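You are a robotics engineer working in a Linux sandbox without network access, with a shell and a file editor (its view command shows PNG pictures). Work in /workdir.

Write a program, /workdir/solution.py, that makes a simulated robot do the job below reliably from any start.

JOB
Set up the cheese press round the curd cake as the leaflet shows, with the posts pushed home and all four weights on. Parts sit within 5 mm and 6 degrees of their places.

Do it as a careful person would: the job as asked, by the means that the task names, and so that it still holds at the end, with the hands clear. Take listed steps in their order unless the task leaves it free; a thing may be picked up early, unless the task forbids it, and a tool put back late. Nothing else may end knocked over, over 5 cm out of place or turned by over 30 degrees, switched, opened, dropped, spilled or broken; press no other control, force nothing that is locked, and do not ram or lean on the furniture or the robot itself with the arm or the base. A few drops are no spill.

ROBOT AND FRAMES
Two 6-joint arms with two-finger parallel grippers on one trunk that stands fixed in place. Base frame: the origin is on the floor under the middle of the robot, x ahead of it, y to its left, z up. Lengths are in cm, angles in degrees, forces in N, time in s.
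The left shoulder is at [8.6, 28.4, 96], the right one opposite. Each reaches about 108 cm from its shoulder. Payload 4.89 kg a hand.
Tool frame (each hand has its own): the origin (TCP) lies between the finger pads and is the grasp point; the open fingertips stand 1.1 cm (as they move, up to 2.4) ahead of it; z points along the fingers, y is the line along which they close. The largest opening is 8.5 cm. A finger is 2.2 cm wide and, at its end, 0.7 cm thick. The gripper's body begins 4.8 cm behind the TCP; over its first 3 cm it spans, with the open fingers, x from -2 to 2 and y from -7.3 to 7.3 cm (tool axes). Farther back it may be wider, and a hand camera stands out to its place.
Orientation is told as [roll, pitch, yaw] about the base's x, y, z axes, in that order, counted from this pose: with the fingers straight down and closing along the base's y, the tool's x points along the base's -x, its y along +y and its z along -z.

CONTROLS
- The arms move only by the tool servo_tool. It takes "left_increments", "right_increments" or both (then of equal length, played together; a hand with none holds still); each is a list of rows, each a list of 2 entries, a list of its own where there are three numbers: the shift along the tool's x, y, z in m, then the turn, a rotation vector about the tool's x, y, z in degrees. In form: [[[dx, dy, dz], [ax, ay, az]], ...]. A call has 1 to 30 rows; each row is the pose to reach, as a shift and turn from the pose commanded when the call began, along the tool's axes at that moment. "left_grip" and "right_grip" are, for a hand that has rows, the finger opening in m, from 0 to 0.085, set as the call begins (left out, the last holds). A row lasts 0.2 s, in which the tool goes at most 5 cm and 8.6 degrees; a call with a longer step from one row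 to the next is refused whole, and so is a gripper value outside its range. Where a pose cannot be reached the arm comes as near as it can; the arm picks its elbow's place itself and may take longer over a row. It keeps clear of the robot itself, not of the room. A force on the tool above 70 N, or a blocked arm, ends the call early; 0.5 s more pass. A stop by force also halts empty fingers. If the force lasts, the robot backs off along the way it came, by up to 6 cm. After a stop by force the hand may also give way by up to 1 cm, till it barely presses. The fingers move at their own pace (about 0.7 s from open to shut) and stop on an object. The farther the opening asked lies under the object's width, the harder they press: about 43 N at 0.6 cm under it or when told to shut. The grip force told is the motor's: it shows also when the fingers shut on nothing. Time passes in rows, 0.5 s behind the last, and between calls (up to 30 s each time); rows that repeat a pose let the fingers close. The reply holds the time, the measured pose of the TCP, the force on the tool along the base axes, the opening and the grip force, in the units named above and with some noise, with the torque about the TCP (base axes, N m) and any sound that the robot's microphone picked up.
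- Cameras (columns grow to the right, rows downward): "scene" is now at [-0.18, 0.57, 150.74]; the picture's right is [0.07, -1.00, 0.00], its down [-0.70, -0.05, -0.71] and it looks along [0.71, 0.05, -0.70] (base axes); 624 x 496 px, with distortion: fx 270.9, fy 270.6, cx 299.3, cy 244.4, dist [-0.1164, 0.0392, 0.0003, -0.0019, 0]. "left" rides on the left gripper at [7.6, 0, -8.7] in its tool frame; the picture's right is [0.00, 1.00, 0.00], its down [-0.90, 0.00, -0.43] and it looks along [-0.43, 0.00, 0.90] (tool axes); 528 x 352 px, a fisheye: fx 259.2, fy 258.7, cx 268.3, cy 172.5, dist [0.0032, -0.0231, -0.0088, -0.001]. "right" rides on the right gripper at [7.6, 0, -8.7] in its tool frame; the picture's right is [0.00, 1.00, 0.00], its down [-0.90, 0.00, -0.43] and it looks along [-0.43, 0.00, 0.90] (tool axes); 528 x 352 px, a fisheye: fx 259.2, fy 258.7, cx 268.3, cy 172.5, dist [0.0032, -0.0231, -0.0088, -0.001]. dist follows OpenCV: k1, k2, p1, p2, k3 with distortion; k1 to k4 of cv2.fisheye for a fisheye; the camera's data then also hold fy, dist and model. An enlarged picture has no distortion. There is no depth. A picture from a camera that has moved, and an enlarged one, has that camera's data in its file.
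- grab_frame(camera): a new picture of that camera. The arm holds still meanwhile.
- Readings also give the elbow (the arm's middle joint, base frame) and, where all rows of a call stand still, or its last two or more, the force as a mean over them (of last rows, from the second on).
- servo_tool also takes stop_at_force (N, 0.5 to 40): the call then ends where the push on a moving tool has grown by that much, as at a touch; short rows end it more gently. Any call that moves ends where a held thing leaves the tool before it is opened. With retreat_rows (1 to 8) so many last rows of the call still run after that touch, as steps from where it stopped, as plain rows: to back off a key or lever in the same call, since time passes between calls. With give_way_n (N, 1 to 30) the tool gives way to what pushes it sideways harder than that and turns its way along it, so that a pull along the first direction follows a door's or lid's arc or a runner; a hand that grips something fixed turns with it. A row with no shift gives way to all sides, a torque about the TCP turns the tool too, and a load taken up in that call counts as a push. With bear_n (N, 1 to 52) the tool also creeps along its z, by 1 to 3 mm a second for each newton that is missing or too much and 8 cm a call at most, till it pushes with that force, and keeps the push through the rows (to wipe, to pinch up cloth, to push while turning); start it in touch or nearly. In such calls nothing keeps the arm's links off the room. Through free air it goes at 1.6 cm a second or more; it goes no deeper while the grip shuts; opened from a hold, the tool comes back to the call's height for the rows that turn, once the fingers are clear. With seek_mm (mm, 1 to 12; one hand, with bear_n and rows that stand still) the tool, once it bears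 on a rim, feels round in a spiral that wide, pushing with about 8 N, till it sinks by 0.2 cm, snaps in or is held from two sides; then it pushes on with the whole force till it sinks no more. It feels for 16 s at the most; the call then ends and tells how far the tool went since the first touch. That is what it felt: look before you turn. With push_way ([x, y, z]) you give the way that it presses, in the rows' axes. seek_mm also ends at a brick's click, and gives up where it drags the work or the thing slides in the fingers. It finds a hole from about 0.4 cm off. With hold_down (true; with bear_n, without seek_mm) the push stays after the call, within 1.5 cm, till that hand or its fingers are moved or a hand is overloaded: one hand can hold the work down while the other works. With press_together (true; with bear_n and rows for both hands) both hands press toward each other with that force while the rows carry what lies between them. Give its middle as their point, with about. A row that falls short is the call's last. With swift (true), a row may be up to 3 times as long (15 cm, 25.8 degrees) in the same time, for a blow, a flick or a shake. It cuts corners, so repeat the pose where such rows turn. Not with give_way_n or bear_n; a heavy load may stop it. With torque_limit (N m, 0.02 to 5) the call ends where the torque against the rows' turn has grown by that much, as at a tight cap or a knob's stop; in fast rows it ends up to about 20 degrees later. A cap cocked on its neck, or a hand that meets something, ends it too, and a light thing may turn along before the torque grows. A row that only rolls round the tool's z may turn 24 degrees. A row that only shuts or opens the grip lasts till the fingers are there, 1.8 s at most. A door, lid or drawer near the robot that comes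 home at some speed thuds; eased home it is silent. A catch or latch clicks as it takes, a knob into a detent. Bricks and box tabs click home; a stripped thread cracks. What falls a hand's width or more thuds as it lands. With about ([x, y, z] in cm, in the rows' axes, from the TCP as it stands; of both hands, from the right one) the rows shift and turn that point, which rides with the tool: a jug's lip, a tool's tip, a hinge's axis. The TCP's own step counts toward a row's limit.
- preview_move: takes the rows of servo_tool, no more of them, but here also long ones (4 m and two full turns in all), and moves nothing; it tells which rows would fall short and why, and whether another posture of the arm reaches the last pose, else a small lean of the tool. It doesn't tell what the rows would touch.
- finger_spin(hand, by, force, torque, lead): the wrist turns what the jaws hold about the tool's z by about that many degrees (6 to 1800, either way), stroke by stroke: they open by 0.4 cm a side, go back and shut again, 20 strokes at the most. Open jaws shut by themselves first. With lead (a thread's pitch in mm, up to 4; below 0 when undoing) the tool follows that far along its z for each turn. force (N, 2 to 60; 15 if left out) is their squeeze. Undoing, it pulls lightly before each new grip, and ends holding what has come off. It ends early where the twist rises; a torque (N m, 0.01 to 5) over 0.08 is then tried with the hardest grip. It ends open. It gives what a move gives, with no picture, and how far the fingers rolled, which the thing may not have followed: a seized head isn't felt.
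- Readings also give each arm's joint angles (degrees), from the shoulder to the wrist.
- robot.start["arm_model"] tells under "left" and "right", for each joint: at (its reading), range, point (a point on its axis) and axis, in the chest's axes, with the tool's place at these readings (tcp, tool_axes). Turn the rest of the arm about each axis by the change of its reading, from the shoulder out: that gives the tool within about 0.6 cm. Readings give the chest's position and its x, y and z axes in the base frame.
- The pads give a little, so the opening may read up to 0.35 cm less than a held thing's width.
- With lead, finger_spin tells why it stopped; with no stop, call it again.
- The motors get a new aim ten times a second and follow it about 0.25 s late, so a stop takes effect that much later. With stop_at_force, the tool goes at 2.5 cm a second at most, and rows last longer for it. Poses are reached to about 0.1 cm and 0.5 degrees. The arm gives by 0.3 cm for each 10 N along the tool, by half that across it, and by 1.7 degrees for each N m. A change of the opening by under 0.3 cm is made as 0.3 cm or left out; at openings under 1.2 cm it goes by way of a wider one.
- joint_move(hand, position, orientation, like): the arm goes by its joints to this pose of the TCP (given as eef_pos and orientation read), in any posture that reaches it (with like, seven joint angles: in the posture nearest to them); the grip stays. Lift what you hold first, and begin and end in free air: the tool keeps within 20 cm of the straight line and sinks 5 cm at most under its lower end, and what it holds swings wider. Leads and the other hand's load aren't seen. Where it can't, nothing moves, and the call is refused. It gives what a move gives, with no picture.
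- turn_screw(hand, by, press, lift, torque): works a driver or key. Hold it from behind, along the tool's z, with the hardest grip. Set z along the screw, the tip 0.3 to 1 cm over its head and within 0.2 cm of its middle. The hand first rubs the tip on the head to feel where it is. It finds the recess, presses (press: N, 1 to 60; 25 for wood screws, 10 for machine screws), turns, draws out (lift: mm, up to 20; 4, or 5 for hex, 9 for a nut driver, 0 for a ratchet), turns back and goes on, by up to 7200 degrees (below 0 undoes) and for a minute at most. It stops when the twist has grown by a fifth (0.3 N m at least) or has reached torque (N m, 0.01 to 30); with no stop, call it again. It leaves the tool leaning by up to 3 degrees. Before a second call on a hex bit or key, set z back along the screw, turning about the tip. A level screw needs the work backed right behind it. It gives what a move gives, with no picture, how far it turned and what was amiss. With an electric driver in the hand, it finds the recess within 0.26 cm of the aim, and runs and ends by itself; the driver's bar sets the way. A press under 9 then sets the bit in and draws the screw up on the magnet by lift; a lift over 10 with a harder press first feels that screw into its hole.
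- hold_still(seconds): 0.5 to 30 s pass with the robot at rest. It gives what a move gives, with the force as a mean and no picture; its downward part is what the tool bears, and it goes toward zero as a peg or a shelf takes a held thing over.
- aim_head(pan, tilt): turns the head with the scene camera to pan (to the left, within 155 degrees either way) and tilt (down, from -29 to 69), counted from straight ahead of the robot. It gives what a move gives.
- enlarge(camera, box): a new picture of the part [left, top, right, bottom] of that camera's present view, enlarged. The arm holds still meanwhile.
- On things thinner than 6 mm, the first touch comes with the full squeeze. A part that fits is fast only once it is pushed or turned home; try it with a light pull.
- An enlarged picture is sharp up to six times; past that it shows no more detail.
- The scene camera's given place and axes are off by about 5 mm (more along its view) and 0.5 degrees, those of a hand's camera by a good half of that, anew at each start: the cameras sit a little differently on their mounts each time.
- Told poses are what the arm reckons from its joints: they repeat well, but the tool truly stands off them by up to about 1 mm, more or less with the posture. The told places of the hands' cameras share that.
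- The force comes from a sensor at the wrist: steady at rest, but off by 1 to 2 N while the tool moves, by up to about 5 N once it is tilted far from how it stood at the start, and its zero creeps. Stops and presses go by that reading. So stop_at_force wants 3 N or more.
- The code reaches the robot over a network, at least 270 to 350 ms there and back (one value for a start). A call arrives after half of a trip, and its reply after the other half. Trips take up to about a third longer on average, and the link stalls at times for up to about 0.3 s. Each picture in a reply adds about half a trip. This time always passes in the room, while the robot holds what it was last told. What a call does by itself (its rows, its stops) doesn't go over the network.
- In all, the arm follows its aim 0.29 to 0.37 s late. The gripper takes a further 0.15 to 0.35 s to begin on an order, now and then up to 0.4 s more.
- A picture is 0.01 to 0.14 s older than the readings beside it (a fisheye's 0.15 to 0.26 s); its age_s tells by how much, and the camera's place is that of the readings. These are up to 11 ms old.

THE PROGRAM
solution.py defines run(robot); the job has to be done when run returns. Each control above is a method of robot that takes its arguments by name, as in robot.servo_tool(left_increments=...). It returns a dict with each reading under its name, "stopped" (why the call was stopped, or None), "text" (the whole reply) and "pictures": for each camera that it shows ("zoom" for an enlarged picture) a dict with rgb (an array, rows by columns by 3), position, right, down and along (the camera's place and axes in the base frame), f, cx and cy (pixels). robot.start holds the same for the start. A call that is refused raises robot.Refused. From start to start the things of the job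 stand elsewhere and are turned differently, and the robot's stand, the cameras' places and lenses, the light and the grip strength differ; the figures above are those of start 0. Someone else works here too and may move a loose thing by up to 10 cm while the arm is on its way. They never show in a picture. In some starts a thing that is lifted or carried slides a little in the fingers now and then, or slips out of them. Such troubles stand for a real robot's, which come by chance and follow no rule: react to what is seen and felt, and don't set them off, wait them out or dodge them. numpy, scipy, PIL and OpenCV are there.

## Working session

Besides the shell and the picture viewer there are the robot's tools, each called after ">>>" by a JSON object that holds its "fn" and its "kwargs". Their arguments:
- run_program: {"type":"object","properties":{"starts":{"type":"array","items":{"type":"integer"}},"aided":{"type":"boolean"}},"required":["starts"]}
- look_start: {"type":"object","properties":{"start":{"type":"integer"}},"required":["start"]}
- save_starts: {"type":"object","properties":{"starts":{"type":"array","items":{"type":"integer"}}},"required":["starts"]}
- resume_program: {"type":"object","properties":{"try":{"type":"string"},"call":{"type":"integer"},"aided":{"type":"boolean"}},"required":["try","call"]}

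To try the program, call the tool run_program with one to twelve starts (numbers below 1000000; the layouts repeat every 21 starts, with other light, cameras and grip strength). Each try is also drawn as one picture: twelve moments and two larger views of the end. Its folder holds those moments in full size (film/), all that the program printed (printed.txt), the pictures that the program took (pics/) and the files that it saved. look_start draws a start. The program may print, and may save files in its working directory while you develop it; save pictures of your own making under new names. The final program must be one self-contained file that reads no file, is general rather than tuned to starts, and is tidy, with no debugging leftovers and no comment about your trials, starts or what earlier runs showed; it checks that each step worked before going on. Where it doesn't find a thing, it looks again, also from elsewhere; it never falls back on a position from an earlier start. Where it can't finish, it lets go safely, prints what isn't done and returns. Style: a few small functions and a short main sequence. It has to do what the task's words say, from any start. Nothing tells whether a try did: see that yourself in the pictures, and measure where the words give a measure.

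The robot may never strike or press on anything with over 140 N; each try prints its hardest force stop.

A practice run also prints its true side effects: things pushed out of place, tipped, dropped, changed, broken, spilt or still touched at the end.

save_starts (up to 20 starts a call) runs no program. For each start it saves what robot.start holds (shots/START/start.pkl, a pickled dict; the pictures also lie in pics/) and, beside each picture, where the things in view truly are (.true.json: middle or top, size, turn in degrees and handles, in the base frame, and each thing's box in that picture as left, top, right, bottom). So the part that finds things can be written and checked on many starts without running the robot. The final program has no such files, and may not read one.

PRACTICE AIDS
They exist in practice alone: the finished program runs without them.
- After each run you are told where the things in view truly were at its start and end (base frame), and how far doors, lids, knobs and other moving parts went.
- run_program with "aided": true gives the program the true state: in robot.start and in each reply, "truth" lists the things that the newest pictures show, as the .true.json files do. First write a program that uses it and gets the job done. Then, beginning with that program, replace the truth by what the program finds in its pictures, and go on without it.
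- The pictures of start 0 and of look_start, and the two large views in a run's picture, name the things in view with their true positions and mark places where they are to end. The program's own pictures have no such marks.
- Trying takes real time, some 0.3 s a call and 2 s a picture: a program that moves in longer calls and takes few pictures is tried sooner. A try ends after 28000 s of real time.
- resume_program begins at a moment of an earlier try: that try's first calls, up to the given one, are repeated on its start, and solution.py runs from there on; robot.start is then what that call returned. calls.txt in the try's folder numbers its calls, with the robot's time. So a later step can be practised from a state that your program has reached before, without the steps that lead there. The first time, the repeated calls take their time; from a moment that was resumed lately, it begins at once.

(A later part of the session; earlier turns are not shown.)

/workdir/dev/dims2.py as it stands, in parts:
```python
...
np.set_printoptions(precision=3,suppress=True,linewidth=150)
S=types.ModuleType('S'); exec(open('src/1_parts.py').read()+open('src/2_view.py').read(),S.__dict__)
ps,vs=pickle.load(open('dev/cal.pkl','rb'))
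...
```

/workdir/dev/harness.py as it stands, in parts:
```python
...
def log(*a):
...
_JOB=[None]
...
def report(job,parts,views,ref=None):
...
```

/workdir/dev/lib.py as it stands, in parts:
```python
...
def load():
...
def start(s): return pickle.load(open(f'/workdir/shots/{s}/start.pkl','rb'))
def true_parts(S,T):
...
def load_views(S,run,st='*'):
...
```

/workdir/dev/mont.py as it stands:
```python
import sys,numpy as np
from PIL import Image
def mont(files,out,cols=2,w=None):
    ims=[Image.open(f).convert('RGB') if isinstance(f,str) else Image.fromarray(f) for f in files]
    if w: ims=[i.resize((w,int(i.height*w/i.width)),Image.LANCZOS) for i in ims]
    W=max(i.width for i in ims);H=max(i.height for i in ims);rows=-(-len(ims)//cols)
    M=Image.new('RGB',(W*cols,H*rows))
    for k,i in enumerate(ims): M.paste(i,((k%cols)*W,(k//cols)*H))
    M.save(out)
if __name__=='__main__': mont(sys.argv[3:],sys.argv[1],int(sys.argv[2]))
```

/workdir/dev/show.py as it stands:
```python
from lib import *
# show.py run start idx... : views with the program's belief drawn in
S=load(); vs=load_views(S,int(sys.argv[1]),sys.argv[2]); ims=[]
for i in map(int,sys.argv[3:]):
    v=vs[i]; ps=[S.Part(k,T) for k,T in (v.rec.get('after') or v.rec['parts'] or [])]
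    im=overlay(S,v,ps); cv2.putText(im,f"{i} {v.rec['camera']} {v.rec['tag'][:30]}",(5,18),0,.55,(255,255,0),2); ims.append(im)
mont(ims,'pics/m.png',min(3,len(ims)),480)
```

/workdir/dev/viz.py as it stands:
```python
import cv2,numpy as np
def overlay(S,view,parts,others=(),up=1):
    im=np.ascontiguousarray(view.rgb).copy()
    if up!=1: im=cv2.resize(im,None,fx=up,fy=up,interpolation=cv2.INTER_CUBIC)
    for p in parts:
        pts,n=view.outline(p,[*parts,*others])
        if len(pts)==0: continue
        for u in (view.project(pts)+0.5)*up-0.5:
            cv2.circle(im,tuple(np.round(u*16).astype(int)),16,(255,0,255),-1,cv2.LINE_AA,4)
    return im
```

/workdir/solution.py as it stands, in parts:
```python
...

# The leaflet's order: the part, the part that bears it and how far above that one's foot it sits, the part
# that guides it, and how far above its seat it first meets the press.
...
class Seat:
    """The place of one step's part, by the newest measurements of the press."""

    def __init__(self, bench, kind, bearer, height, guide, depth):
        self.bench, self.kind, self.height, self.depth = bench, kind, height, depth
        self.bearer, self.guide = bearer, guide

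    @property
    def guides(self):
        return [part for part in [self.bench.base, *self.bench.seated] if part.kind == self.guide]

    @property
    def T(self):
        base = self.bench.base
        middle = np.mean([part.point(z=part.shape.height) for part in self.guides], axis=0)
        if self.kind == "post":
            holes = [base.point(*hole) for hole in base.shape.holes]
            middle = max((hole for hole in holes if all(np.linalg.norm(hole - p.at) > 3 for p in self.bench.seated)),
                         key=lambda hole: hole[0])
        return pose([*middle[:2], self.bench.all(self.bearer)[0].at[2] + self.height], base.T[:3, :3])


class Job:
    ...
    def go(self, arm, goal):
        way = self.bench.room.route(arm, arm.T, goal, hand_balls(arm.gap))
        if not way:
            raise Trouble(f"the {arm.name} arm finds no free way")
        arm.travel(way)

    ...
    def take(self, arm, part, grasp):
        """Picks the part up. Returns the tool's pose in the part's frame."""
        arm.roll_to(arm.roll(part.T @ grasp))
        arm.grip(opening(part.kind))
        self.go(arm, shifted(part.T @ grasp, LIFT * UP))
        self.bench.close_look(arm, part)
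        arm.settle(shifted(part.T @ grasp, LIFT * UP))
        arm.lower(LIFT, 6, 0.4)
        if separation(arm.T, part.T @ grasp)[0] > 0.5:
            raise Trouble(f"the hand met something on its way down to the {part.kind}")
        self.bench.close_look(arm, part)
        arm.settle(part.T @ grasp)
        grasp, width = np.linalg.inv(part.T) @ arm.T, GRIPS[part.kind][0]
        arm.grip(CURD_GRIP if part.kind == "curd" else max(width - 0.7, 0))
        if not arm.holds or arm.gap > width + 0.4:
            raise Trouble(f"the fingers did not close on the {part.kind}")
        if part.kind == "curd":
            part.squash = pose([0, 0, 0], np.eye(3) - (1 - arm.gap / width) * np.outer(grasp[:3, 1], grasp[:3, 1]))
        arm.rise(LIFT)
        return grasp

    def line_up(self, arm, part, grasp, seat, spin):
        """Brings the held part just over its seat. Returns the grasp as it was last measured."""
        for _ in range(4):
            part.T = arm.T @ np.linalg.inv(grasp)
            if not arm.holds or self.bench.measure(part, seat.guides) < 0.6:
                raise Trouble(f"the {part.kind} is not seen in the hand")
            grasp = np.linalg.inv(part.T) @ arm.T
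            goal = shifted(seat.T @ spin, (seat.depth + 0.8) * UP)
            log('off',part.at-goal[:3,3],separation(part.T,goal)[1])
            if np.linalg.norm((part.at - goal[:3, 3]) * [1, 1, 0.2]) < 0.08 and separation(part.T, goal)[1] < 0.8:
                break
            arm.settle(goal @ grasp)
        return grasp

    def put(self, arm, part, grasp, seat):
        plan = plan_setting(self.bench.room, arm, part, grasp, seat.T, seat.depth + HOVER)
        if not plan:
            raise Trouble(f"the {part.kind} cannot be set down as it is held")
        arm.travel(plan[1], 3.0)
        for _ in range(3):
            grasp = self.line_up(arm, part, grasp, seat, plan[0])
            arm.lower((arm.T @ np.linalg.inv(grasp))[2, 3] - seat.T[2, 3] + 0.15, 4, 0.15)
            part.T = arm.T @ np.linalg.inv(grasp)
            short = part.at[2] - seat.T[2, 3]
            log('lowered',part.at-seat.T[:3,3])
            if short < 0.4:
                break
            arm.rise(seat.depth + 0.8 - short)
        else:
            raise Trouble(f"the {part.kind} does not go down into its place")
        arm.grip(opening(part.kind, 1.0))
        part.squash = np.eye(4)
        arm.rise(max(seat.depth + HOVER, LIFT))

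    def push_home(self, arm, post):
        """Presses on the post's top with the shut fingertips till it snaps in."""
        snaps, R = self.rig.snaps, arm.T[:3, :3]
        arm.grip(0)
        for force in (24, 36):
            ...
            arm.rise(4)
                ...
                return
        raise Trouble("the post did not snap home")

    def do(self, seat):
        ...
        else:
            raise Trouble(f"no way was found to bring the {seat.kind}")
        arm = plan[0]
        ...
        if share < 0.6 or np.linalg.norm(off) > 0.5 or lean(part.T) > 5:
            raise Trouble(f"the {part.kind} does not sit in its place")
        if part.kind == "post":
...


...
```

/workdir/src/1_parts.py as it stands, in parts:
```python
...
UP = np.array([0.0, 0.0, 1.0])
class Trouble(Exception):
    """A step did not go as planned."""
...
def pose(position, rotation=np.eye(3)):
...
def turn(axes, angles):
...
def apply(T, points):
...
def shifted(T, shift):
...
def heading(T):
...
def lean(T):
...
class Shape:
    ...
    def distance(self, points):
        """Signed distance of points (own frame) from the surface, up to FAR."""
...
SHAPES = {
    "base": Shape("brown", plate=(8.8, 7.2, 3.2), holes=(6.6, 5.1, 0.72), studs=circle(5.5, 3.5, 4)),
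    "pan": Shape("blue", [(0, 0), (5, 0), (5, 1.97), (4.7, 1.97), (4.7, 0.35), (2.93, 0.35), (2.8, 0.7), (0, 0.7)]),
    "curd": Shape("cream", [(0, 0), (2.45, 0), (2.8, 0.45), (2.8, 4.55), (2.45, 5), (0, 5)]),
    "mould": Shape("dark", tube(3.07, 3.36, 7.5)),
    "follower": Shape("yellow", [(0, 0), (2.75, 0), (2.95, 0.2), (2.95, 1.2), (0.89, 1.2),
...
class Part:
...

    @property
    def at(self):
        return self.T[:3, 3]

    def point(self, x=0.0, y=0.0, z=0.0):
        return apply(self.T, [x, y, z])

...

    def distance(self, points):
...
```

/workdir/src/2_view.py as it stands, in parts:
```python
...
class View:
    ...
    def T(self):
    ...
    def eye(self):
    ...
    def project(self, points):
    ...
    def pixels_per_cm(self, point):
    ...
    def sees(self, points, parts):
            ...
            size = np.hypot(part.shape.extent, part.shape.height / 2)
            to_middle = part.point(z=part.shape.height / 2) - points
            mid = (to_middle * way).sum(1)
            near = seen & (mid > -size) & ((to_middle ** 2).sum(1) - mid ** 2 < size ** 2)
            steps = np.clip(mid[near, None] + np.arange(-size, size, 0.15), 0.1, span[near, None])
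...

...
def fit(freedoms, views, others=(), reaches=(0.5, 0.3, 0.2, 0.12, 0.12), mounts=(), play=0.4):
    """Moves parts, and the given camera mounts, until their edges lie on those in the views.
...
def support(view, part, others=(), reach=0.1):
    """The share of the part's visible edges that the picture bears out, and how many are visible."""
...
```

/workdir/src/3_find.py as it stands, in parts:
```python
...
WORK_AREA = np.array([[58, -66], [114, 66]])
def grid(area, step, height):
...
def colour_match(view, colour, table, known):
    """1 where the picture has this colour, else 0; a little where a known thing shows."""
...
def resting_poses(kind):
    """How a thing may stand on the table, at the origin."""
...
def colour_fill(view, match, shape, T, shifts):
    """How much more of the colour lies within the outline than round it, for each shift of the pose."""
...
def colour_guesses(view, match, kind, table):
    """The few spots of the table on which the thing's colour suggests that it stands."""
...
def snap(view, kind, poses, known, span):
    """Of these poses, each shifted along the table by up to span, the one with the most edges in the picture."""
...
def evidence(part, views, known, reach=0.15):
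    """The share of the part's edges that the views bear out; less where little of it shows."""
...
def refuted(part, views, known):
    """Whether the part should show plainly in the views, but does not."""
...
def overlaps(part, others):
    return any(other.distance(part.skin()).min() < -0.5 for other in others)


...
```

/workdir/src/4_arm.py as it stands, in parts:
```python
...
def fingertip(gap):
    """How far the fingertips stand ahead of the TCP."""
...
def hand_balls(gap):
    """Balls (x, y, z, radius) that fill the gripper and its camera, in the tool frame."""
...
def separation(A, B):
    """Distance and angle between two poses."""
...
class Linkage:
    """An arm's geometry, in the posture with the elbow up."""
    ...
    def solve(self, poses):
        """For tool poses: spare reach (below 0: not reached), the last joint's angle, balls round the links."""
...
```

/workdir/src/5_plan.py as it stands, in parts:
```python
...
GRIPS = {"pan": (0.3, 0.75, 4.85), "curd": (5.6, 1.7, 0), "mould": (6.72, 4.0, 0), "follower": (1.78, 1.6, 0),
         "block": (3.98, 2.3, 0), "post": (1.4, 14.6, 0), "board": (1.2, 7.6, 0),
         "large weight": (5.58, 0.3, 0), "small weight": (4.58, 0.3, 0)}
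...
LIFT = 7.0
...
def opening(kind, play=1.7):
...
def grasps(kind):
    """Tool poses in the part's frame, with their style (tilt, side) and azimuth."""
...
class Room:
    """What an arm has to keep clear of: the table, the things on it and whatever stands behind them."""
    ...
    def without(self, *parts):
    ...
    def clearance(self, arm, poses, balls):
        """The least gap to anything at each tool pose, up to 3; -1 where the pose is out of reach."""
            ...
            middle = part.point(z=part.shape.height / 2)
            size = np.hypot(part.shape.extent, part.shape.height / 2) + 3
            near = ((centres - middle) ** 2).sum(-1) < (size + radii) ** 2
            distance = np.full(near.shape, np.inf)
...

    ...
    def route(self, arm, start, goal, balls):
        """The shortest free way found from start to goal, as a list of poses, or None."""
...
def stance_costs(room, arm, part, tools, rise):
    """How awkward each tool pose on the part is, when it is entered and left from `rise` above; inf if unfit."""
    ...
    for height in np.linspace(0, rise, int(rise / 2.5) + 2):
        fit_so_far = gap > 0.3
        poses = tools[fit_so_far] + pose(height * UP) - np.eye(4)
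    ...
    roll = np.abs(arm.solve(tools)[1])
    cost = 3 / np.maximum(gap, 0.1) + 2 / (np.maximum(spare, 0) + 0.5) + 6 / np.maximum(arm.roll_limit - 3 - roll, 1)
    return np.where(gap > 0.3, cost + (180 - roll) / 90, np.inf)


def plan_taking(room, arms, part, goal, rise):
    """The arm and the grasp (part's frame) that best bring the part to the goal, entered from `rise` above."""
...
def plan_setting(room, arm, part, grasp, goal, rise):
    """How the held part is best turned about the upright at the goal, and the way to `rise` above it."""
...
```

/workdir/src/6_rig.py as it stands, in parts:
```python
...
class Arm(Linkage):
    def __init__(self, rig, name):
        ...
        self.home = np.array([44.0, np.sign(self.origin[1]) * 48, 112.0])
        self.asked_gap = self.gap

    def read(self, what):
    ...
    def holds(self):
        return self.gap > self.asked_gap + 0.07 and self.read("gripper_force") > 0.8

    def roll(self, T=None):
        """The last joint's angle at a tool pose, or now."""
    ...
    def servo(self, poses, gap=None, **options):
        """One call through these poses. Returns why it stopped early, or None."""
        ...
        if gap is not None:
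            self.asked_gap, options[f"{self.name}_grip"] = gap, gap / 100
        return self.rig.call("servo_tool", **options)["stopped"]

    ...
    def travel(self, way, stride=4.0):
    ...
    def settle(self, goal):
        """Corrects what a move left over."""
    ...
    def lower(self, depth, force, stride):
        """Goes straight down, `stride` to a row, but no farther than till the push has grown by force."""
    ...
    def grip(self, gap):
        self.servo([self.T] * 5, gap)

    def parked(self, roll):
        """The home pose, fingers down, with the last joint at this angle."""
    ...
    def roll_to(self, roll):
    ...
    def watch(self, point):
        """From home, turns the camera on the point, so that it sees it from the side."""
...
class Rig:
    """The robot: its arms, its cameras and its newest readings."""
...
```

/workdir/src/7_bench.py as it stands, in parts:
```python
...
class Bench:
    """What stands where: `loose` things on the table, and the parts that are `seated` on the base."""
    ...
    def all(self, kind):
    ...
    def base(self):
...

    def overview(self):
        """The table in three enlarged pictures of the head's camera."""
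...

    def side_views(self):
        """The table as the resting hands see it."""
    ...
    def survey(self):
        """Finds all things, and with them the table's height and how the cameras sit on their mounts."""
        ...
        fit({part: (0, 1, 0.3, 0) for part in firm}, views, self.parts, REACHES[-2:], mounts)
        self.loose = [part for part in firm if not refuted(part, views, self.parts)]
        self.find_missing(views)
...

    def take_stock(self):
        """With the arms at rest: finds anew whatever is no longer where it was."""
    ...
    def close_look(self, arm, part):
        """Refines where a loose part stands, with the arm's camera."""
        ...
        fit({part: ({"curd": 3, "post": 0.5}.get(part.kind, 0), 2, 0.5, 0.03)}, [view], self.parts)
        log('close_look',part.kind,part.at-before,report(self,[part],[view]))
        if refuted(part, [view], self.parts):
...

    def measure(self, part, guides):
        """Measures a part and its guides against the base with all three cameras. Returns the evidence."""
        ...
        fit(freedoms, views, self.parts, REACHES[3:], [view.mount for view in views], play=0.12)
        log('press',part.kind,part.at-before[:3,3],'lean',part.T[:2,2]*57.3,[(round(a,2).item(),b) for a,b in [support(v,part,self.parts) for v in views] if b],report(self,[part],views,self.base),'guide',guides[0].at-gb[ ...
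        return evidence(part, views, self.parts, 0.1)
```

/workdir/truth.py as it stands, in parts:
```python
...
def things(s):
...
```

>>> {"fn": "resume_program", "kwargs": {"try": "013_start2", "call": 79}}

```text
start 2: the program ran to its end; ended at 259 s after 16 calls; force stops 0; side effects: none; picture: runs/014_start2/film.png
truly, at the start (base frame, cm): press base middle [87.5, 3.9, 76.0], turned -102.0 degrees; whey pan middle [72.6, 21.6, 75.0], turned -94.0 degrees; curd cake middle [99.9, 24.4, 76.5], turned 12.0 degrees; cheese mould middle [67.8, 39.9, 77.7], turned -132.0 degrees; follower middle [71.1, 2.3, 75.8], turned 156.0 degrees; pusher block middle [75.3, -15.5, 76.5], turned 160.0 degrees; top board middle [91.9, -32.0, 80.1], turned 153.0 degrees; large weight middle [99.2, -13.8, 75.4], turned -161.0 degrees; large weight middle [68.7, -30.7, 75.4], turned 51.0 degrees; small weight middle [66.2, -13.7, 75.0], turned 153.0 degrees; small weight middle [85.5, -48.1, 75.0], turned 93.0 degrees; press post middle [87.8, 42.7, 84.4], turned -69.0 degrees; press post middle [93.4, 44.9, 84.4], turned -69.0 degrees; press post middle [89.9, 37.1, 84.4], turned -69.0 degrees; press post middle [95.5, 39.3, 84.4], turned -69.0 degrees; post rack middle [91.7, 41.0, 76.2], turned -69.0 degrees
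truly, at the end (base frame, cm): press base middle [87.5, 3.9, 76.0], turned -102.0 degrees; whey pan middle [87.6, 3.8, 78.2], turned -111.0 degrees; curd cake middle [100.0, 24.4, 76.5], turned 13.0 degrees; cheese mould middle [67.8, 39.9, 77.7], turned -132.0 degrees; follower middle [71.1, 2.3, 75.8], turned 156.0 degrees; pusher block middle [75.3, -15.5, 76.5], turned 160.0 degrees; top board middle [91.9, -32.0, 80.1], turned 153.0 degrees; large weight middle [99.2, -13.8, 75.4], turned -161.0 degrees; large weight middle [68.7, -30.7, 75.4], turned 51.0 degrees; small weight middle [66.2, -13.7, 75.0], turned 153.0 degrees; small weight middle [85.5, -48.1, 75.0], turned 93.0 degrees; press post middle [87.8, 42.7, 84.4], turned -69.0 degrees; press post middle [93.4, 44.9, 84.4], turned -69.0 degrees; press post middle [89.9, 37.1, 84.4], turned -69.0 degrees; press post middle [95.5, 39.3, 84.4], turned -69.0 degrees; curd saucer middle [86.0, 22.0, 74.3], turned -90.0 degrees
grip 5.9 n1 234.1 5.88 0.0 [-2.7, -0.3, -1.0] 
 hold 235.4 5.88 0.0 [-2.5, -0.4, -0.5] 
grip 5.55 n1 237.1 5.6 0.0 [-2.7, -0.4, -0.7] 
 hold 238.4 5.6 0.1 [-2.6, -0.1, -0.9] 
grip 5.25 n1 240.1 5.15 1.2 [-2.7, -0.5, -0.4] 
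 hold 241.4 5.15 1.2 [-2.7, -0.3, -0.3] 
grip 4.95 n1 242.9 4.93 3.0 [-2.5, -0.2, 1.2] 
 hold 244.2 4.96 3.0 [-2.1, -0.1, 1.4] 
grip 4.65 n1 245.6 4.68 5.0 [-2.6, -0.4, -0.3] 
 hold 246.9 4.68 5.0 [-3.0, -0.4, -0.9] 
 hold 249.7 4.68 5.3 [-2.8, -0.3, -0.9] 
risen 251.6 4.68 5.0 [-2.4, -0.5, -2.2] 
 hold 254.4 4.68 4.6 [-2.4, -0.4, -2.3] 
grip 7 n3 258.2 7.03 0.0 [-2.5, -0.1, -0.3]
```

```bash
cd /workdir && cat > dev/x4.py <<'EOF'
from lib import *
import time
S=load()
vs=load_views(S,13,6); st=start(6)
parts=[S.Part(k,T) for k,T in vs[-1].rec['parts']]
for p in parts: print(p.kind,p.at,round(S.lean(p.T)),round(S.heading(p.T)))
arms=[S.Linkage(st['arm_model'][h],np.array(st['chest position'])) for h in('left','right')]
back=max(p.at[0]+p.shape.extent for p in parts if p.kind!='leaflet')+3.5; print('back',back)
curd=[p for p in parts if p.kind=='curd'][0]
local,tilt,side,az=S.grasps('curd')
for b in (back,back+3,200):
  for wo in ((),('leaflet',),('post','rack')):
    room=S.Room(73.93,b,[p for p in parts if p is not curd and p.kind not in wo])
    print(b,wo,[np.isfinite(S.stance_costs(room,a,curd,curd.T@local,7)).sum() for a in arms])
EOF
cd dev && python3 x4.py; cd ..; python3 dev/show.py 13 6 5 6 9
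```

```text
base [86.44 -7.86 73.93] 0 95
rack [86.29 29.57 73.93] 0 144
board [ 82.06 -33.9   73.93] 0 10
block [ 66.35 -21.68  73.93] 0 0
small weight [ 76.68 -57.64  73.93] 0 0
small weight [ 85.74 -56.32  73.93] 0 0
mould [75.83 12.8  73.93] 0 0
large weight [ 66.05 -31.63  73.93] 0 0
large weight [ 68.34 -54.39  73.93] 0 0
follower [68.12 31.98 73.93] 0 0
leaflet [106.11 -22.74  87.39] 59 0
post [86.93 25.37 74.73] 0 144
post [86.93 25.37 74.73] 0 144
post [86.93 25.37 74.73] 0 144
post [86.93 25.37 74.73] 0 144
curd [103.93   7.63  74.38] 9 0
saucer [97.93 10.33 73.91] 0 0
pan [86.46 -7.88 77.15] 0 -1
back 110.22513243787769
110.22513243787769 () [np.int64(0), np.int64(0)]
110.22513243787769 ('leaflet',) [np.int64(0), np.int64(0)]
110.22513243787769 ('post', 'rack') [np.int64(14), np.int64(0)]
113.22513243787769 () [np.int64(0), np.int64(0)]
113.22513243787769 ('leaflet',) [np.int64(0), np.int64(0)]
113.22513243787769 ('post', 'rack') [np.int64(14), np.int64(0)]
200 () [np.int64(0), np.int64(0)]
200 ('leaflet',) [np.int64(0), np.int64(0)]
200 ('post', 'rack') [np.int64(14), np.int64(0)]
```

View /workdir/pics/m.png

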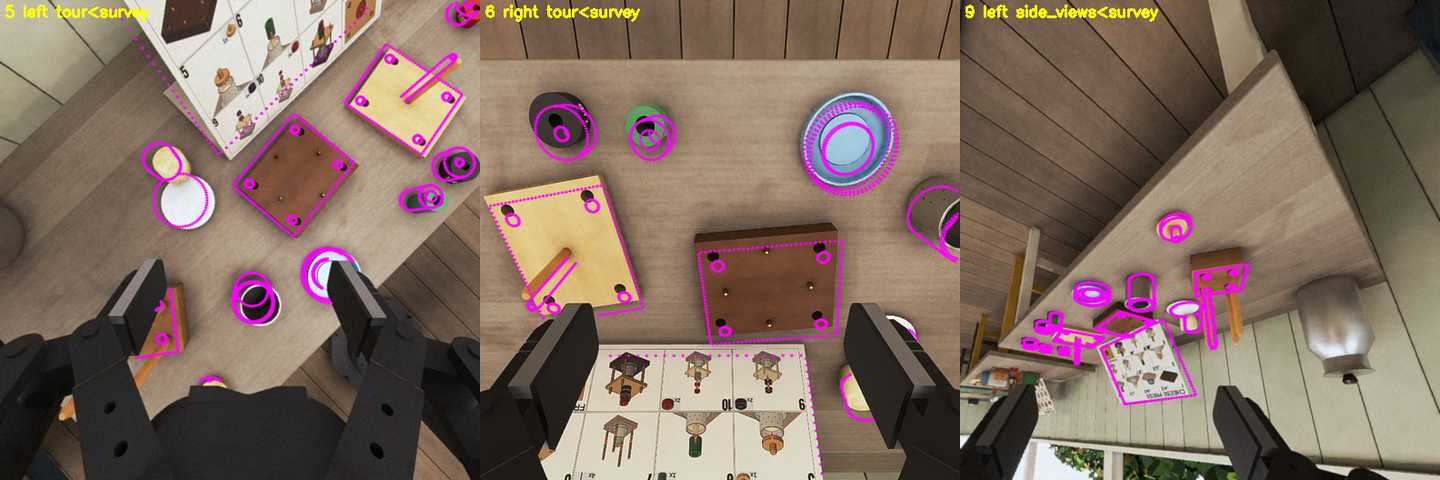

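```bash
cd /workdir && cat >> dev/x4.py <<'EOF'
print('chest',st['chest position'])
tools=curd.T@local; balls=S.hand_balls(S.opening('curd'))
for a in arms:
    for h in (0,7):
        P=tools+S.pose(h*S.UP)-np.eye(4)
        sp=a.solve(P)[0]
        ok=np.where(sp>0)[0]
        print(h,len(ok))
        if h==0:
          for i in ok:
            g={p.kind:S.Room(-np.inf,np.inf,[p]).clearance(a,P[i:i+1],balls)[0] for p in parts}
            g['table']=S.Room(73.93,200,[]).clearance(a,P[i:i+1],balls)[0]
            print('  ',tilt[i],az[i],round(sp[i],1),round(a.solve(P[i:i+1]+S.pose(7*S.UP)-np.eye(4))[0][0],1),{k:round(float(v),1) for k,v in g.items() if v<1})
EOF
cd dev && python3 x4.py | tail -n +29 | awk 'NR%2==1' | head -70
```

```text
chest [-0.01, -0.01, 96.03]
   46 318 0.1 0.1 {'post': -4.2, 'curd': 0.8}
   46 330 1.0 1.1 {'post': -3.1, 'curd': 0.8}
   53 6 0.3 0.7 {'leaflet': 0.9, 'post': 0.3, 'curd': 0.8}
   53 318 1.4 1.7 {'post': -2.8, 'curd': 0.8}
   53 330 2.3 2.6 {'post': -1.7, 'curd': 0.8}
   60 6 0.9 1.5 {'mould': -1.3, 'leaflet': 0.9, 'curd': 0.8}
   60 312 1.4 1.9 {'post': -3.0, 'curd': 0.8}
   60 324 2.7 3.3 {'post': -1.2, 'curd': 0.8}
   60 336 3.3 3.9 {'mould': -2.1, 'post': -0.1, 'curd': 0.8}
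0 0
```

```bash
cd /workdir && cat > dev/x5.py <<'EOF'
from lib import *
S=load()
vs=load_views(S,13,2)
parts=[S.Part(k,T) for k,T in vs[11].rec['parts']]
rack=[p for p in parts if p.kind=='rack'][0]; print(rack.at,S.heading(rack.T))
r0=[S.Part(k,T) for k,T in vs[3].rec['parts'] if k=='rack'][0]; print(r0.at,S.heading(r0.T))
M={v.rec['camera']:v.rec['mount'] for v in vs[:25]}
ims=[]
for i in (0,3,4,5,9):
    v=vs[i]; v.mount=M[v.rec['camera']]
    im=overlay(S,v,[rack]); uv=v.project(rack.point(z=5)); s=im.shape[1]/v.rgb.shape[1]; h=int(v.pixels_per_cm(rack.at)*14*s); c=(uv*s).astype(int)
    im=cv2.copyMakeBorder(im,400,400,400,400,0); c+=400; print(i,S.support(v,rack,parts,.15))
    if min(c)>h and c[0]+h<im.shape[1] and c[1]+h<im.shape[0]: ims.append(im[c[1]-h:c[1]+h,c[0]-h:c[0]+h])
mont(ims,'pics/m.png',len(ims),360)
EOF
cd dev && python3 x5.py; cat viz.py mont.py
```

```text
[90.45 40.68 73.78] 111.23390241430158
[90.   40.46 73.84] 110.52988785149397
0 (np.float64(0.5882352941176471), 187)
3 (np.float64(0.27722772277227725), 101)
4 (np.float64(0.424390243902439), 205)
5 (0.0, 0)
9 (np.float64(0.6568627450980392), 204)
import cv2,numpy as np
def overlay(S,view,parts,others=(),up=1):
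    im=np.ascontiguousarray(view.rgb).copy()
    if up!=1: im=cv2.resize(im,None,fx=up,fy=up,interpolation=cv2.INTER_CUBIC)
    for p in parts:
        pts,n=view.outline(p,[*parts,*others])
        if len(pts)==0: continue
        for u in (view.project(pts)+0.5)*up-0.5:
            cv2.circle(im,tuple(np.round(u*16).astype(int)),16,(255,0,255),-1,cv2.LINE_AA,4)
    return im
import sys,numpy as np
from PIL import Image
def mont(files,out,cols=2,w=None):
    ims=[Image.open(f).convert('RGB') if isinstance(f,str) else Image.fromarray(f) for f in files]
    if w: ims=[i.resize((w,int(i.height*w/i.width)),Image.LANCZOS) for i in ims]
    W=max(i.width for i in ims);H=max(i.height for i in ims);rows=-(-len(ims)//cols)
    M=Image.new('RGB',(W*cols,H*rows))
    for k,i in enumerate(ims): M.paste(i,((k%cols)*W,(k//cols)*H))
    M.save(out)
if __name__=='__main__': mont(sys.argv[3:],sys.argv[1],int(sys.argv[2]))Traceback (most recent call last):
  File "/workdir/dev/x5.py", line 14, in <module>
    mont(ims,'pics/m.png',len(ims),360)
    ~~~~^^^^^^^^^^^^^^^^^^^^^^^^^^^^^^^
  File "/workdir/dev/mont.py", line 9, in mont
    M.save(out)
    ~~~~~~^^^^^
    fp = builtins.open(filename, "w+b")
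FileNotFoundError: [Errno 2] No such file or directory: 'pics/m.png'
```

```bash
cd /workdir && python3 dev/x5.py >/dev/null
```

```text
(no output)
```

View /workdir/pics/m.png

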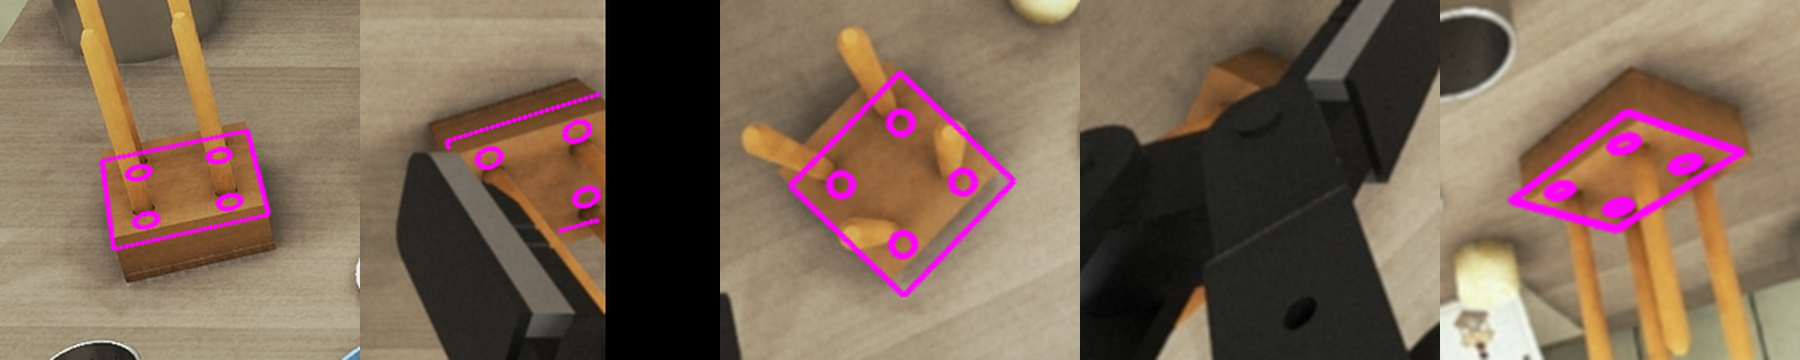

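```bash
cd /workdir && grep -E "found|table" runs/013_start2/log.txt | cut -c1-200 | head -32; cat > dev/x6.py <<'EOF'
from lib import *
S=load()
vs=load_views(S,13,2)
parts=[S.Part(k,T) for k,T in vs[11].rec['parts']]
known=[p for p in parts if p.kind not in('rack','post')]
M={v.rec['camera']:v.rec['mount'] for v in vs[:25]}
vs=vs[:11]
for v in vs: v.mount=M[v.rec['camera']]
shape=S.SHAPES['rack']; table=73.78
for i,view in enumerate(vs):
    match=S.colour_match(view,shape.colour,table,known)
    for spot in S.colour_guesses(view,match,'rack',table):
        part=S.Part('rack',S.snap(view,'rack',[S.shifted(T,spot) for T in S.resting_poses('rack')],known,2+shape.extent/6))
        a=part.at.copy()
        S.fit({part:(0,3,.5,.2)},vs,known,(.6,.4,.3,.2))
        print(i,spot,a,part.at,round(S.heading(part.T)),round(S.evidence(part,vs,known),2),S.colour_fill(view,match,shape,part.T,np.zeros((1,3))))
EOF
python3 dev/x6.py
```

```text
[11 13.3] found leaflet [112.8    1.52  86.95]
[11 13.3] found base [86.07  3.81 73.4 ]
[11 13.3] found rack [90.   40.46 73.84]
[11 13.3] found post [88.24 36.6  74.64]
[11 13.3] found post [88.24 36.6  74.64]
[11 13.3] found post [88.24 36.6  74.64]
[11 13.3] found post [88.24 36.6  74.64]
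[11 13.3] found board [ 90.31 -31.74  73.21]
[11 13.3] found pan [71.63 21.57 73.34]
[11 13.3] found block [ 73.47 -15.16  73.89]
[11 13.3] found small weight [ 64.57 -13.4   73.83]
[11 13.3] found small weight [ 83.11 -47.2   73.86]
[11 13.3] found mould [66.65 39.48 73.76]
[11 13.3] found large weight [ 66.94 -30.19  73.79]
[11 13.3] found large weight [ 96.69 -13.6   73.91]
[11 13.3] found follower [69.46  2.39 73.92]
[11 13.3] found curd [98.23 24.07 73.58]
[11 13.3] found saucer [84.47 21.78 73.7 ]
[37 111.2] found leaflet [114.69   2.08  87.12]
[37 111.2] found post [88.74 36.8  74.58]
[37 111.2] found post [88.74 36.8  74.58]
[37 111.2] found post [88.74 36.8  74.58]
[37 111.2] found post [88.74 36.8  74.58]
[37 111.2] found curd [99.92 24.52 73.87]
[37 111.2] found saucer [85.96 22.13 73.82]
[37 111.2] table 73.77706346609884 [array([-0.07, -0.21,  0.29,  0.08,  0.03,  0.46]), array([-0.2 ,  0.12, -0.1 ,  0.12, -0.12,  0.04]), array([ 0.43, -0.09, -0.35,  0.12, -0.36, -0.47])]
0 [91.56 41.38 73.78] [91.58 41.08 73.78] [91.65 41.14 73.8 ] 111 0.88 [0.75]
0 [100.5   44.74  73.78] [103.52  43.1   73.78] [103.16  42.88  73.82] 115 0.39 [0.11]
1 [100.5  -34.68  73.78] [ 97.87 -33.32  73.78] [ 97.77 -33.4   73.82] 159 0.27 [0.14]
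3 [91.56 45.85 73.78] [89.26 45.55 73.78] [89.1  45.59 73.93] 35 0.44 [0.57]
3 [87.08 38.02 73.78] [89.1  38.72 73.78] [89.03 38.52 74.02] 20 0.49 [0.4]
4 [91.56 41.38 73.78] [91.58 41.08 73.78] [91.65 41.14 73.8 ] 21 0.88 [0.76]
8 [90.44 42.5  73.78] [91.46 41.2  73.78] [91.65 41.15 73.8 ] 111 0.87 [0.58]
8 [90.44 51.45 73.78] [92.46 49.81 73.78] [92.62 49.86 73.71] 91 0.43 [0.43]
9 [91.56 41.38 73.78] [91.92 41.08 73.78] [91.65 41.14 73.8 ] 111 0.88 [0.69]
9 [113.93  38.02  73.78] [113.95  35.06  73.78] [113.72  34.94  73.85] 80 0.36 [0.2]
9 [100.5   39.14  73.78] [99.54 38.84 73.78] [99.66 38.88 73.79] 169 0.41 [0.43]
10 [91.56 43.62 73.78] [91.58 40.65 73.78] [91.65 41.14 73.8 ] 21 0.87 [0.61]
10 [109.45  65.99  73.78] [111.48  66.35  73.78] [111.12  66.47  73.7 ] 150 0.43 [0.41]
10 [98.27 50.33 73.78] [98.3  52.68 73.78] [97.92 52.56 73.87] 155 0.38 [0.45]
10 [100.5   63.75  73.78] [103.52  61.78  73.78] [103.44  61.81  73.84] 150 0.43 [0.36]
```

```bash
cd /workdir && python3 - <<'EOF'
import re
def sub(f,a,b):
    s=open(f).read(); assert s.count(a)==1,(f,a,s.count(a)); open(f,'w').write(s.replace(a,b))
sub('src/3_find.py','''    return any(other.distance(part.skin()).min() < -0.5 for other in others)''',
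'''    return any(other.distance(part.skin()).min() < -0.5 or np.linalg.norm(other.middle - part.middle) < 1
               for other in others)''')
sub('src/1_parts.py','''    def point(self, x=0.0''','''    @property
    def middle(self):
        return self.point(z=self.shape.height / 2)

    def point(self, x=0.0''')
s=open('src/2_view.py').read()
s=s.replace('part.point(z=part.shape.height / 2)','part.middle'); open('src/2_view.py','w').write(s)
sub('src/5_plan.py','''            middle = part.point(z=part.shape.height / 2)
            size = np.hypot(part.shape.extent, part.shape.height / 2) + 3
            near = ((centres - middle) ** 2)''','''            size = np.hypot(part.shape.extent, part.shape.height / 2) + 3
            near = ((centres - part.middle) ** 2)''')
sub('src/5_plan.py','fit_so_far = gap > 0.3','fit_so_far = gap > 0')
sub('src/5_plan.py','return np.where(gap > 0.3, cost','return np.where(gap > 0, cost')
sub('src/5_plan.py','cost = 3 / np.maximum(gap, 0.1)','cost = 3 / np.maximum(gap, 0.01)')
sub('src/6_rig.py','''        self.asked_gap = self.gap
''','')
sub('src/6_rig.py','''return self.gap > self.asked_gap + 0.07 and self.read("gripper_force") > 0.8''','''return self.gap > 0.15 and self.read("gripper_force") > 0.8''')
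sub('src/6_rig.py','''            self.asked_gap, options[f"{self.name}_grip"] = gap, gap / 100''','''            options[f"{self.name}_grip"] = gap / 100''')
sub('src/6_rig.py','''        self.servo([self.T] * 5, gap)
''','''        self.servo([self.T] * 3, gap)

    def grip_softly(self, width):
        """Closes on something soft in small steps, till it is just held."""
        for gap in np.arange(width + 0.3, width - 1.5, -0.33):
            self.grip(gap)
            if self.read("gripper_force") > 2.6:
                return
''')
EOF
cat > dev/plantest.py <<'EOF'
from lib import *
import time
S=load(); S.log=lambda *a:None
LEAF={0:(102,11),1:(106,1),2:(106.5,2),3:(102,1),4:(107,-3),5:(111,-8),6:(99.5,-22),7:(108,-10),8:(104,6),9:(105,-9),10:(107,-6),11:(107,-4),12:(102,2),13:(109,-6),14:(106,-11),15:(111,3),16:(109,-9),17:(108,4),18:(109,-2),19:(108,0)}
for s in map(int,sys.argv[1:]):
    st=start(s); parts=true_parts(S,things(s))
    R=S.turn('y',-58); parts.append(S.Part('leaflet',S.pose(np.array([*LEAF[s],74])+15.3*R[:,0],R)))
    rig=types.SimpleNamespace(arms=[S.Linkage(st['arm_model'][h],np.array(st['chest position'])) for h in('left','right')])
    b=S.Bench(rig); b.loose=parts; out=[]; t0=time.time()
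    job=S.Job.__new__(S.Job); job.rig,job.bench=rig,b
    for step in S.STEPS:
        seat=S.Seat(b,*step)
        for k in range(3):
            try: p,arm,g,place=job.choose(seat)
            except S.Trouble: out.append(seat.kind.upper()+'!!!'); p=[p for p in b.loose if p.kind==seat.kind][0]; p.T=seat.T; break
            gap=b.room.without(p).clearance(arm,(p.T@g)[None],S.hand_balls(S.opening(p.kind)))[0]
            out.append(f"{p.kind[:2]}:{'LR'[rig.arms.index(arm)]}{180-S.lean(g):.0f}"+(f"/{gap:.1f}" if gap<1 else '')+('' if place is seat else f"RELAY{(place.T[:2,3]-p.at[:2]).round()}"))
            p.T=place.T
            if place is seat: break
        b.loose.remove(p); b.seated.append(p)
    print(s,' '.join(out),round(time.time()-t0),flush=True)
EOF
python3 - <<'EOF'
f='/workdir/src/7_bench.py'
s=open(f).read()
def sub(a,b):
    global s
    assert s.count(a)==1,(a,s.count(a)); s=s.replace(a,b)
sub('''        self.loose = [part for part in firm if not refuted(part, views, self.parts)]''','''        self.loose = [part for part in firm if evidence(part, views, self.parts) > 0.8]''')
sub('''    def overview(self):''','''    def free_spots(self, part):
        """Poses on the table, between the other things, that have room for the part; the nearest first."""
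        others = [other for other in self.parts if other is not part]
        hull = cv2.convexHull(np.vstack([p.skin()[:, :2] for p in self.parts if p.kind != "leaflet"]).astype(np.float32))
        spots = grid(WORK_AREA, 4, self.table)
        for spot in spots[np.argsort(np.linalg.norm(spots - part.at, axis=1))]:
            for yaw in (45, -45, 90, 0) if part.shape.plate else (0,):
                T = pose(spot, turn("z", heading(part.T) + yaw))
                skin = apply(T, part.shape.skin())
                if (cv2.pointPolygonTest(hull, spot[:2], True) > 0.7 * part.shape.extent
                        and all(other.distance(skin).min() > 2 for other in others)):
                    yield T

    def overview(self):''')
open(f,'w').write(s)
EOF
cat > src/8_job.py <<'EOF'

# ---------------------------------------------------------------- the job

# The leaflet's order: the part, the part that bears it and how far above that one's foot it sits, the part
# that guides it, and how far above its seat it first meets the press.
STEPS = [("pan", "base", 3.2, "base", 0.9), ("curd", "pan", 0.7, "pan", 1.3), ("mould", "pan", 0.35, "pan", 5.4),
         ("follower", "curd", 5.0, "mould", 2.2), ("block", "follower", 1.2, "follower", 2.4),
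         *[("post", "base", 1.1, "base", 2.1)] * 4, ("board", "block", 5.0, "post", 5.3),
         ("large weight", "board", 1.6, "board", 10.6), ("large weight", "board", 4.33, "board", 7.9),
         ("small weight", "board", 7.06, "board", 5.2), ("small weight", "board", 9.15, "board", 3.1)]
HOVER = 2.0
TRIES = 6


class Seat:
    """The place of one step's part, by the newest measurements of the press."""

    def __init__(self, bench, kind, bearer, height, guide, depth):
        self.bench, self.kind, self.height, self.depth = bench, kind, height, depth
        self.bearer, self.guide = bearer, guide

    @property
    def guides(self):
        return self.bench.all(self.guide)

    @property
    def T(self):
        bearer = self.bench.all(self.bearer)[0]
        middle = np.mean([part.point(z=part.shape.height) for part in self.guides], axis=0)
        if self.kind == "post":
            posts = [post for post in self.bench.all("post") if post in self.bench.seated or self.bearer == "rack"]
            holes = [bearer.point(*hole) for hole in bearer.shape.holes]
            middle = max(holes, key=lambda hole: hole[0] - 100 * any(np.linalg.norm(hole - p.at) < 2 for p in posts))
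        return pose([*middle[:2], bearer.at[2] + self.height], self.bench.base.T[:3, :3])


class Spot:
    """A place on the table where a part may wait."""

    def __init__(self, T):
        self.T, self.guides, self.depth = T, [], 0.5


class Job:
    def __init__(self, robot):
        self.rig = Rig(robot)
        self.bench = Bench(self.rig)
        self.part, self.grasp = None, None

    def go(self, arm, goal):
        way = self.bench.room.route(arm, arm.T, goal, hand_balls(arm.gap))
        if not way:
            raise Trouble(f"the {arm.name} arm finds no free way")
        arm.travel(way)

    def retire(self, arm):
        if np.linalg.norm(arm.T[:3, 3] - arm.home) > 1:
            self.go(arm, arm.parked(arm.roll()))
        arm.grip(8.5)
        arm.watch(self.bench.base.at)

    def choose(self, seat):
        """The part, arm, grasp and place of the next move: to the seat, else to a spot from where that works."""
        room, arms, rise = self.bench.room, self.rig.arms, seat.depth + HOVER
        parts = sorted((part for part in self.bench.loose if part.kind == seat.kind), key=lambda part: part.at[0])
        for part in parts:
            plan = plan_taking(room, arms, part, seat.T, rise)
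            if plan:
                return part, *plan, seat
        for part in parts if seat.kind != "post" else ():
            for T in itertools.islice(self.bench.free_spots(part), 0, 120, 3):
                plan = plan_taking(room, arms, part, T, LIFT)
                if plan and plan_taking(room.without(part), arms, Part(part.kind, T), seat.T, rise):
                    return part, *plan, Spot(T)
        raise Trouble(f"no way was found to bring the {seat.kind}")

    def take(self, arm, part, grasp):
        """Picks the part up with this grasp (the tool's pose in the part's frame)."""
        arm.roll_to(arm.roll(part.T @ grasp))
        arm.grip(opening(part.kind))
        self.go(arm, shifted(part.T @ grasp, LIFT * UP))
        self.bench.close_look(arm, part)
        arm.settle(shifted(part.T @ grasp, LIFT * UP))
        arm.lower(LIFT, 6, 0.4)
        if separation(arm.T, part.T @ grasp)[0] > 0.5:
            raise Trouble(f"the hand met something on its way down to the {part.kind}")
        self.bench.close_look(arm, part)
        arm.settle(part.T @ grasp)
        self.part, self.grasp, width = part, np.linalg.inv(part.T) @ arm.T, GRIPS[part.kind][0]
        if part.kind == "curd":
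            arm.grip_softly(width)
            part.squash = pose([0, 0, 0], np.eye(3) - (1 - arm.gap / width) * np.outer(grasp[:3, 1], grasp[:3, 1]))
        else:
            arm.grip(max(width - 0.7, 0))
        if not arm.holds or arm.gap > width + 0.4:
            arm.grip(opening(part.kind))
            raise Trouble(f"the fingers did not close on the {part.kind}")
        arm.rise(LIFT)

    def carried(self, arm):
        """The held part, where the hand now has it."""
        if not arm.holds:
            raise Trouble(f"the {self.part.kind} has left the hand")
        self.part.T = arm.T @ np.linalg.inv(self.grasp)
        return self.part

    def line_up(self, arm, place, spin):
        """Brings the held part just over its place, measuring anew how it sits in the hand."""
        for _ in range(4):
            part = self.carried(arm)
            if self.bench.measure(part, place.guides) < 0.6:
                raise Trouble(f"the {part.kind} is not seen in the hand")
            self.grasp = np.linalg.inv(part.T) @ arm.T
            goal = shifted(place.T @ spin, (place.depth + 0.8) * UP)
            log('off',part.at-goal[:3,3],separation(part.T,goal)[1])
            if np.linalg.norm((part.at - goal[:3, 3]) * [1, 1, 0.2]) < 0.08 and separation(part.T, goal)[1] < 0.8:
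                break
            arm.settle(goal @ self.grasp)

    def put(self, arm, place):
        """Sets the held part down in its place and lets go."""
        part = self.part
        plan = plan_setting(self.bench.room, arm, part, self.grasp, place.T, place.depth + HOVER)
        if not plan:
            raise Trouble(f"the {part.kind} cannot be set down as it is held")
        arm.travel(plan[1], 3.0)
        for _ in range(3):
            self.line_up(arm, place, plan[0])
            arm.lower(self.carried(arm).at[2] - place.T[2, 3] + 0.15, 4, 0.15)
            short = self.carried(arm).at[2] - place.T[2, 3]
            log('lowered',part.at-place.T[:3,3])
            if short < 0.4:
                break
            arm.rise(place.depth + 0.8 - short)
        else:
            raise Trouble(f"the {part.kind} does not go down into its place")
        arm.grip(opening(part.kind, 1.0))
        part.squash = np.eye(4)
        arm.rise(max(place.depth + HOVER, LIFT))

    def push_home(self, arm, post):
        """Presses on the post's top with the shut fingertips till it snaps in."""
        snaps, R = self.rig.snaps, arm.T[:3, :3]
        arm.grip(0)
        for force in (24, 36):
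            arm.settle(pose(post.point(z=post.shape.height + 0.5) - R @ [-1.1, 0, fingertip(0)], R))
            arm.lower(0.5 + force / 13, force, 0.12)
            arm.rise(4)
            if self.rig.snaps > snaps:
                return
        raise Trouble("the post did not snap home")

    def move_part(self, seat):
        """One move of a part toward the seat. Returns whether the step is done."""
        bench = self.bench
        part, arm, grasp, place = self.choose(seat)
        log('STEP',seat.kind,arm.name,round(180-lean(grasp)),'' if place is seat else 'RELAY')
        self.take(arm, part, grasp)
        self.put(arm, place)
        if place is not seat:
            return False
        share = bench.measure(part, seat.guides)
        off = part.at - seat.T[:3, 3]
        log('SEATED',part.kind,off,round(lean(part.T),1),round(share,2))
        if share < 0.6 or np.linalg.norm(off) > 0.5 or lean(part.T) > 5:
            raise Trouble(f"the {part.kind} does not sit in its place")
        if part.kind == "post":
            self.push_home(arm, part)
        bench.loose.remove(part)
        bench.seated.append(part)
        return True

    def set_aside(self, arm):
        """Puts the held part down where there is room; a post goes back into the rack."""
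        part = self.carried(arm)
        places = map(Spot, itertools.islice(self.bench.free_spots(part), 0, 60, 3))
        for place in [Seat(self.bench, "post", "rack", 0.8, "rack", 3.7)] if part.kind == "post" else places:
            if plan_setting(self.bench.room, arm, part, self.grasp, place.T, place.depth + HOVER):
                return self.put(arm, place)
        raise Trouble(f"no place was found for the {part.kind}")

    def clear_hands(self):
        """Empties the hands and takes them home."""
        for arm in self.rig.arms:
            if arm.holds:
                self.set_aside(arm)
            self.retire(arm)

    def do(self, seat):
        """Does one step; after any trouble it looks at the table anew and tries again."""
        for _ in range(TRIES):
            try:
                done = self.move_part(seat)
            except Trouble as trouble:
                done = False
                log('TROUBLE',trouble)
                print(f"{seat.kind}: {trouble}")
                self.bench.overview(); self.bench.side_views()
            self.clear_hands()
            self.bench.take_stock()
            if done:
                return
        raise Trouble(f"the {seat.kind} could not be put in its place")


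def run(robot):
    job = Job(robot); _JOB[0]=job.bench
    try:
        job.bench.survey()
        for step in STEPS:
            job.do(Seat(job.bench, *step))
        print("done")
    except Trouble as trouble:
        log('GIVE UP',trouble); print('GIVE UP',trouble)
EOF
python3 - <<'EOF'
f='/workdir/src/8_job.py'
s=open(f).read()
s=s.replace('''        return self.bench.all(self.guide)
''','''        return [part for part in self.bench.all(self.guide) if part.kind != "post" or part in self.bench.seated]
''')
open(f,'w').write(s)
f='/workdir/src/7_bench.py'
s=open(f).read()
s=s.replace(",'guide',guides[0].at-gb[0])",",'guide',[g.at-b for g,b in zip(guides[:1],gb)],'base',round(evidence(self.base,views,self.parts),2))")
s=s.replace("log('close_look',part.kind,part.at-before,report(self,[part],[view]))","log('close_look',part.kind,part.at-before,report(self,[part],[view]),'near',[(p.kind[:3],int(100*a),b) for p in self.parts for a,b in [support(view,p,self.parts,.15)] if b>25 and a<.7])")
open(f,'w').write(s)
EOF
(timeout 570 python3 dev/plantest.py 0 1 2 3 4 5 6 7 8 9 > /tmp/p1.txt 2>&1 &  timeout 570 python3 dev/plantest.py 10 11 12 13 14 15 16 17 18 19 > /tmp/p2.txt 2>&1; wait); cat /tmp/p1.txt /tmp/p2.txt
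```

```text
0 pa:R39 cu:L46 mo:L39 fo:R39 bl:L39 po:L39 po:L39 po:L39 po:L39 bo:R39 la:L39 la:R39 sm:R39 sm:L39 4
1 pa:R39 cu:L32 mo:L39 fo:R39 bl:L39 po:L39 po:L39 po:L39 po:L39 bo:R39 la:L39 la:L39 sm:R39 sm:R39 3
2 pa:L39 cu:L39 mo:L39 fo:L39 bl:L39 po:L39 po:L39 po:L39 po:L39 bo:R24 la:L39 la:R39 sm:L39 sm:R39 3
3 pa:R39 cu:L39 mo:L39 fo:L39 bl:L39 po:L39 po:L39 po:L39 po:L39 bo:R39 la:R39 la:R39 sm:R39 sm:L39 3
4 pa:R39 cu:L39 mo:L39 fo:L39 bl:R39 po:L39 po:L39 po:L39 po:L39 bo:R39 la:R39 la:R39 sm:R39 sm:R39 4
5 pa:R39 cu:L39 mo:R39 fo:R39 bl:R39 po:L39 po:L39 po:L39 po:L39 BOARD!!! la:R39 la:R39 sm:R39 sm:R39 11
6 pa:R39 cu:L46/0.6 mo:R39 fo:R39 bl:R39 po:L39 po:L39 po:L39 po:L39 bo:R39 la:R39 la:R39 sm:R39 sm:R39 3
7 pa:R39 cu:L32 mo:L39 fo:R39 bl:L39 po:L39 po:L39 po:L39 po:L39 bo:R39 la:R39 la:R39 sm:R39 sm:R39 4
8 pa:R39 cu:L15 mo:R39 fo:L39 bl:R39 po:L39 po:L39 po:L39 po:L39 bo:R39 la:R39 la:R39 sm:R39 sm:R39 4
9 pa:L39 cu:L39 mo:L39 fo:L39 bl:R39 po:L39 po:L39 po:L39 po:L39 bo:R39 la:R39 la:R53/1.0 sm:R39 sm:R39 4
10 pa:R39 cu:L39 mo:L39 fo:R39 bl:R39 po:L39 po:L39 po:L39 po:L39 bo:R39 la:R39 la:L39 sm:L39 sm:R39 3
11 pa:R39 cu:L39 mo:R39 fo:R39 bl:R39 po:L39 po:L39 po:L39 po:L39 bo:R39 la:R39 la:R39 sm:R39 sm:R39 3
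12 pa:R39 cu:R39 mo:L39 fo:R39 bl:R39 po:L39 po:L39 po:L39 po:L39 bo:R39 la:L39 la:R39 sm:R39 sm:R39 3
13 pa:L39 cu:L39 mo:L39 fo:R39 bl:L39 po:L39 po:L39 po:L39 po:L39 bo:R39 la:R39 la:R39 sm:R39 sm:R39 4
14 pa:R39 cu:R39 mo:L53/0.8 fo:R39 bl:R39 po:L60 po:L39 po:L53 po:L39 bo:R39 la:R39 la:R39 sm:R39 sm:R39 3
15 pa:L39 cu:L15/0.9 mo:L39 fo:L39 bl:L39 po:L39 po:L39 po:L39 po:L39 bo:R39 la:L39 la:L39 sm:R39 sm:R39 3
16 pa:R39 cu:L39 mo:L39 fo:R39 bl:R39 po:L39 po:L39 po:L39 po:L39 bo:R39RELAY[-4. -0.] bo:R39 la:R39 la:R39 sm:L39 sm:R39 4
17 pa:L39 cu:L39 mo:L53 fo:R39 bl:L24 po:L39 po:L39 po:L39 po:L39 bo:R39 la:R39 la:R39 sm:R39 sm:R39 3
18 pa:L39 cu:L39 mo:R39 fo:R39 bl:L39 po:L53 po:L39 po:L39 po:L39 bo:R39 la:R39 la:R39 sm:R39 sm:R39 3
19 pa:R39 cu:L46 mo:R39 fo:R39 bl:R39 po:L60 po:L39 po:L39 po:L39 bo:R39 la:R39 la:R39 sm:R39 sm:R39 3
```

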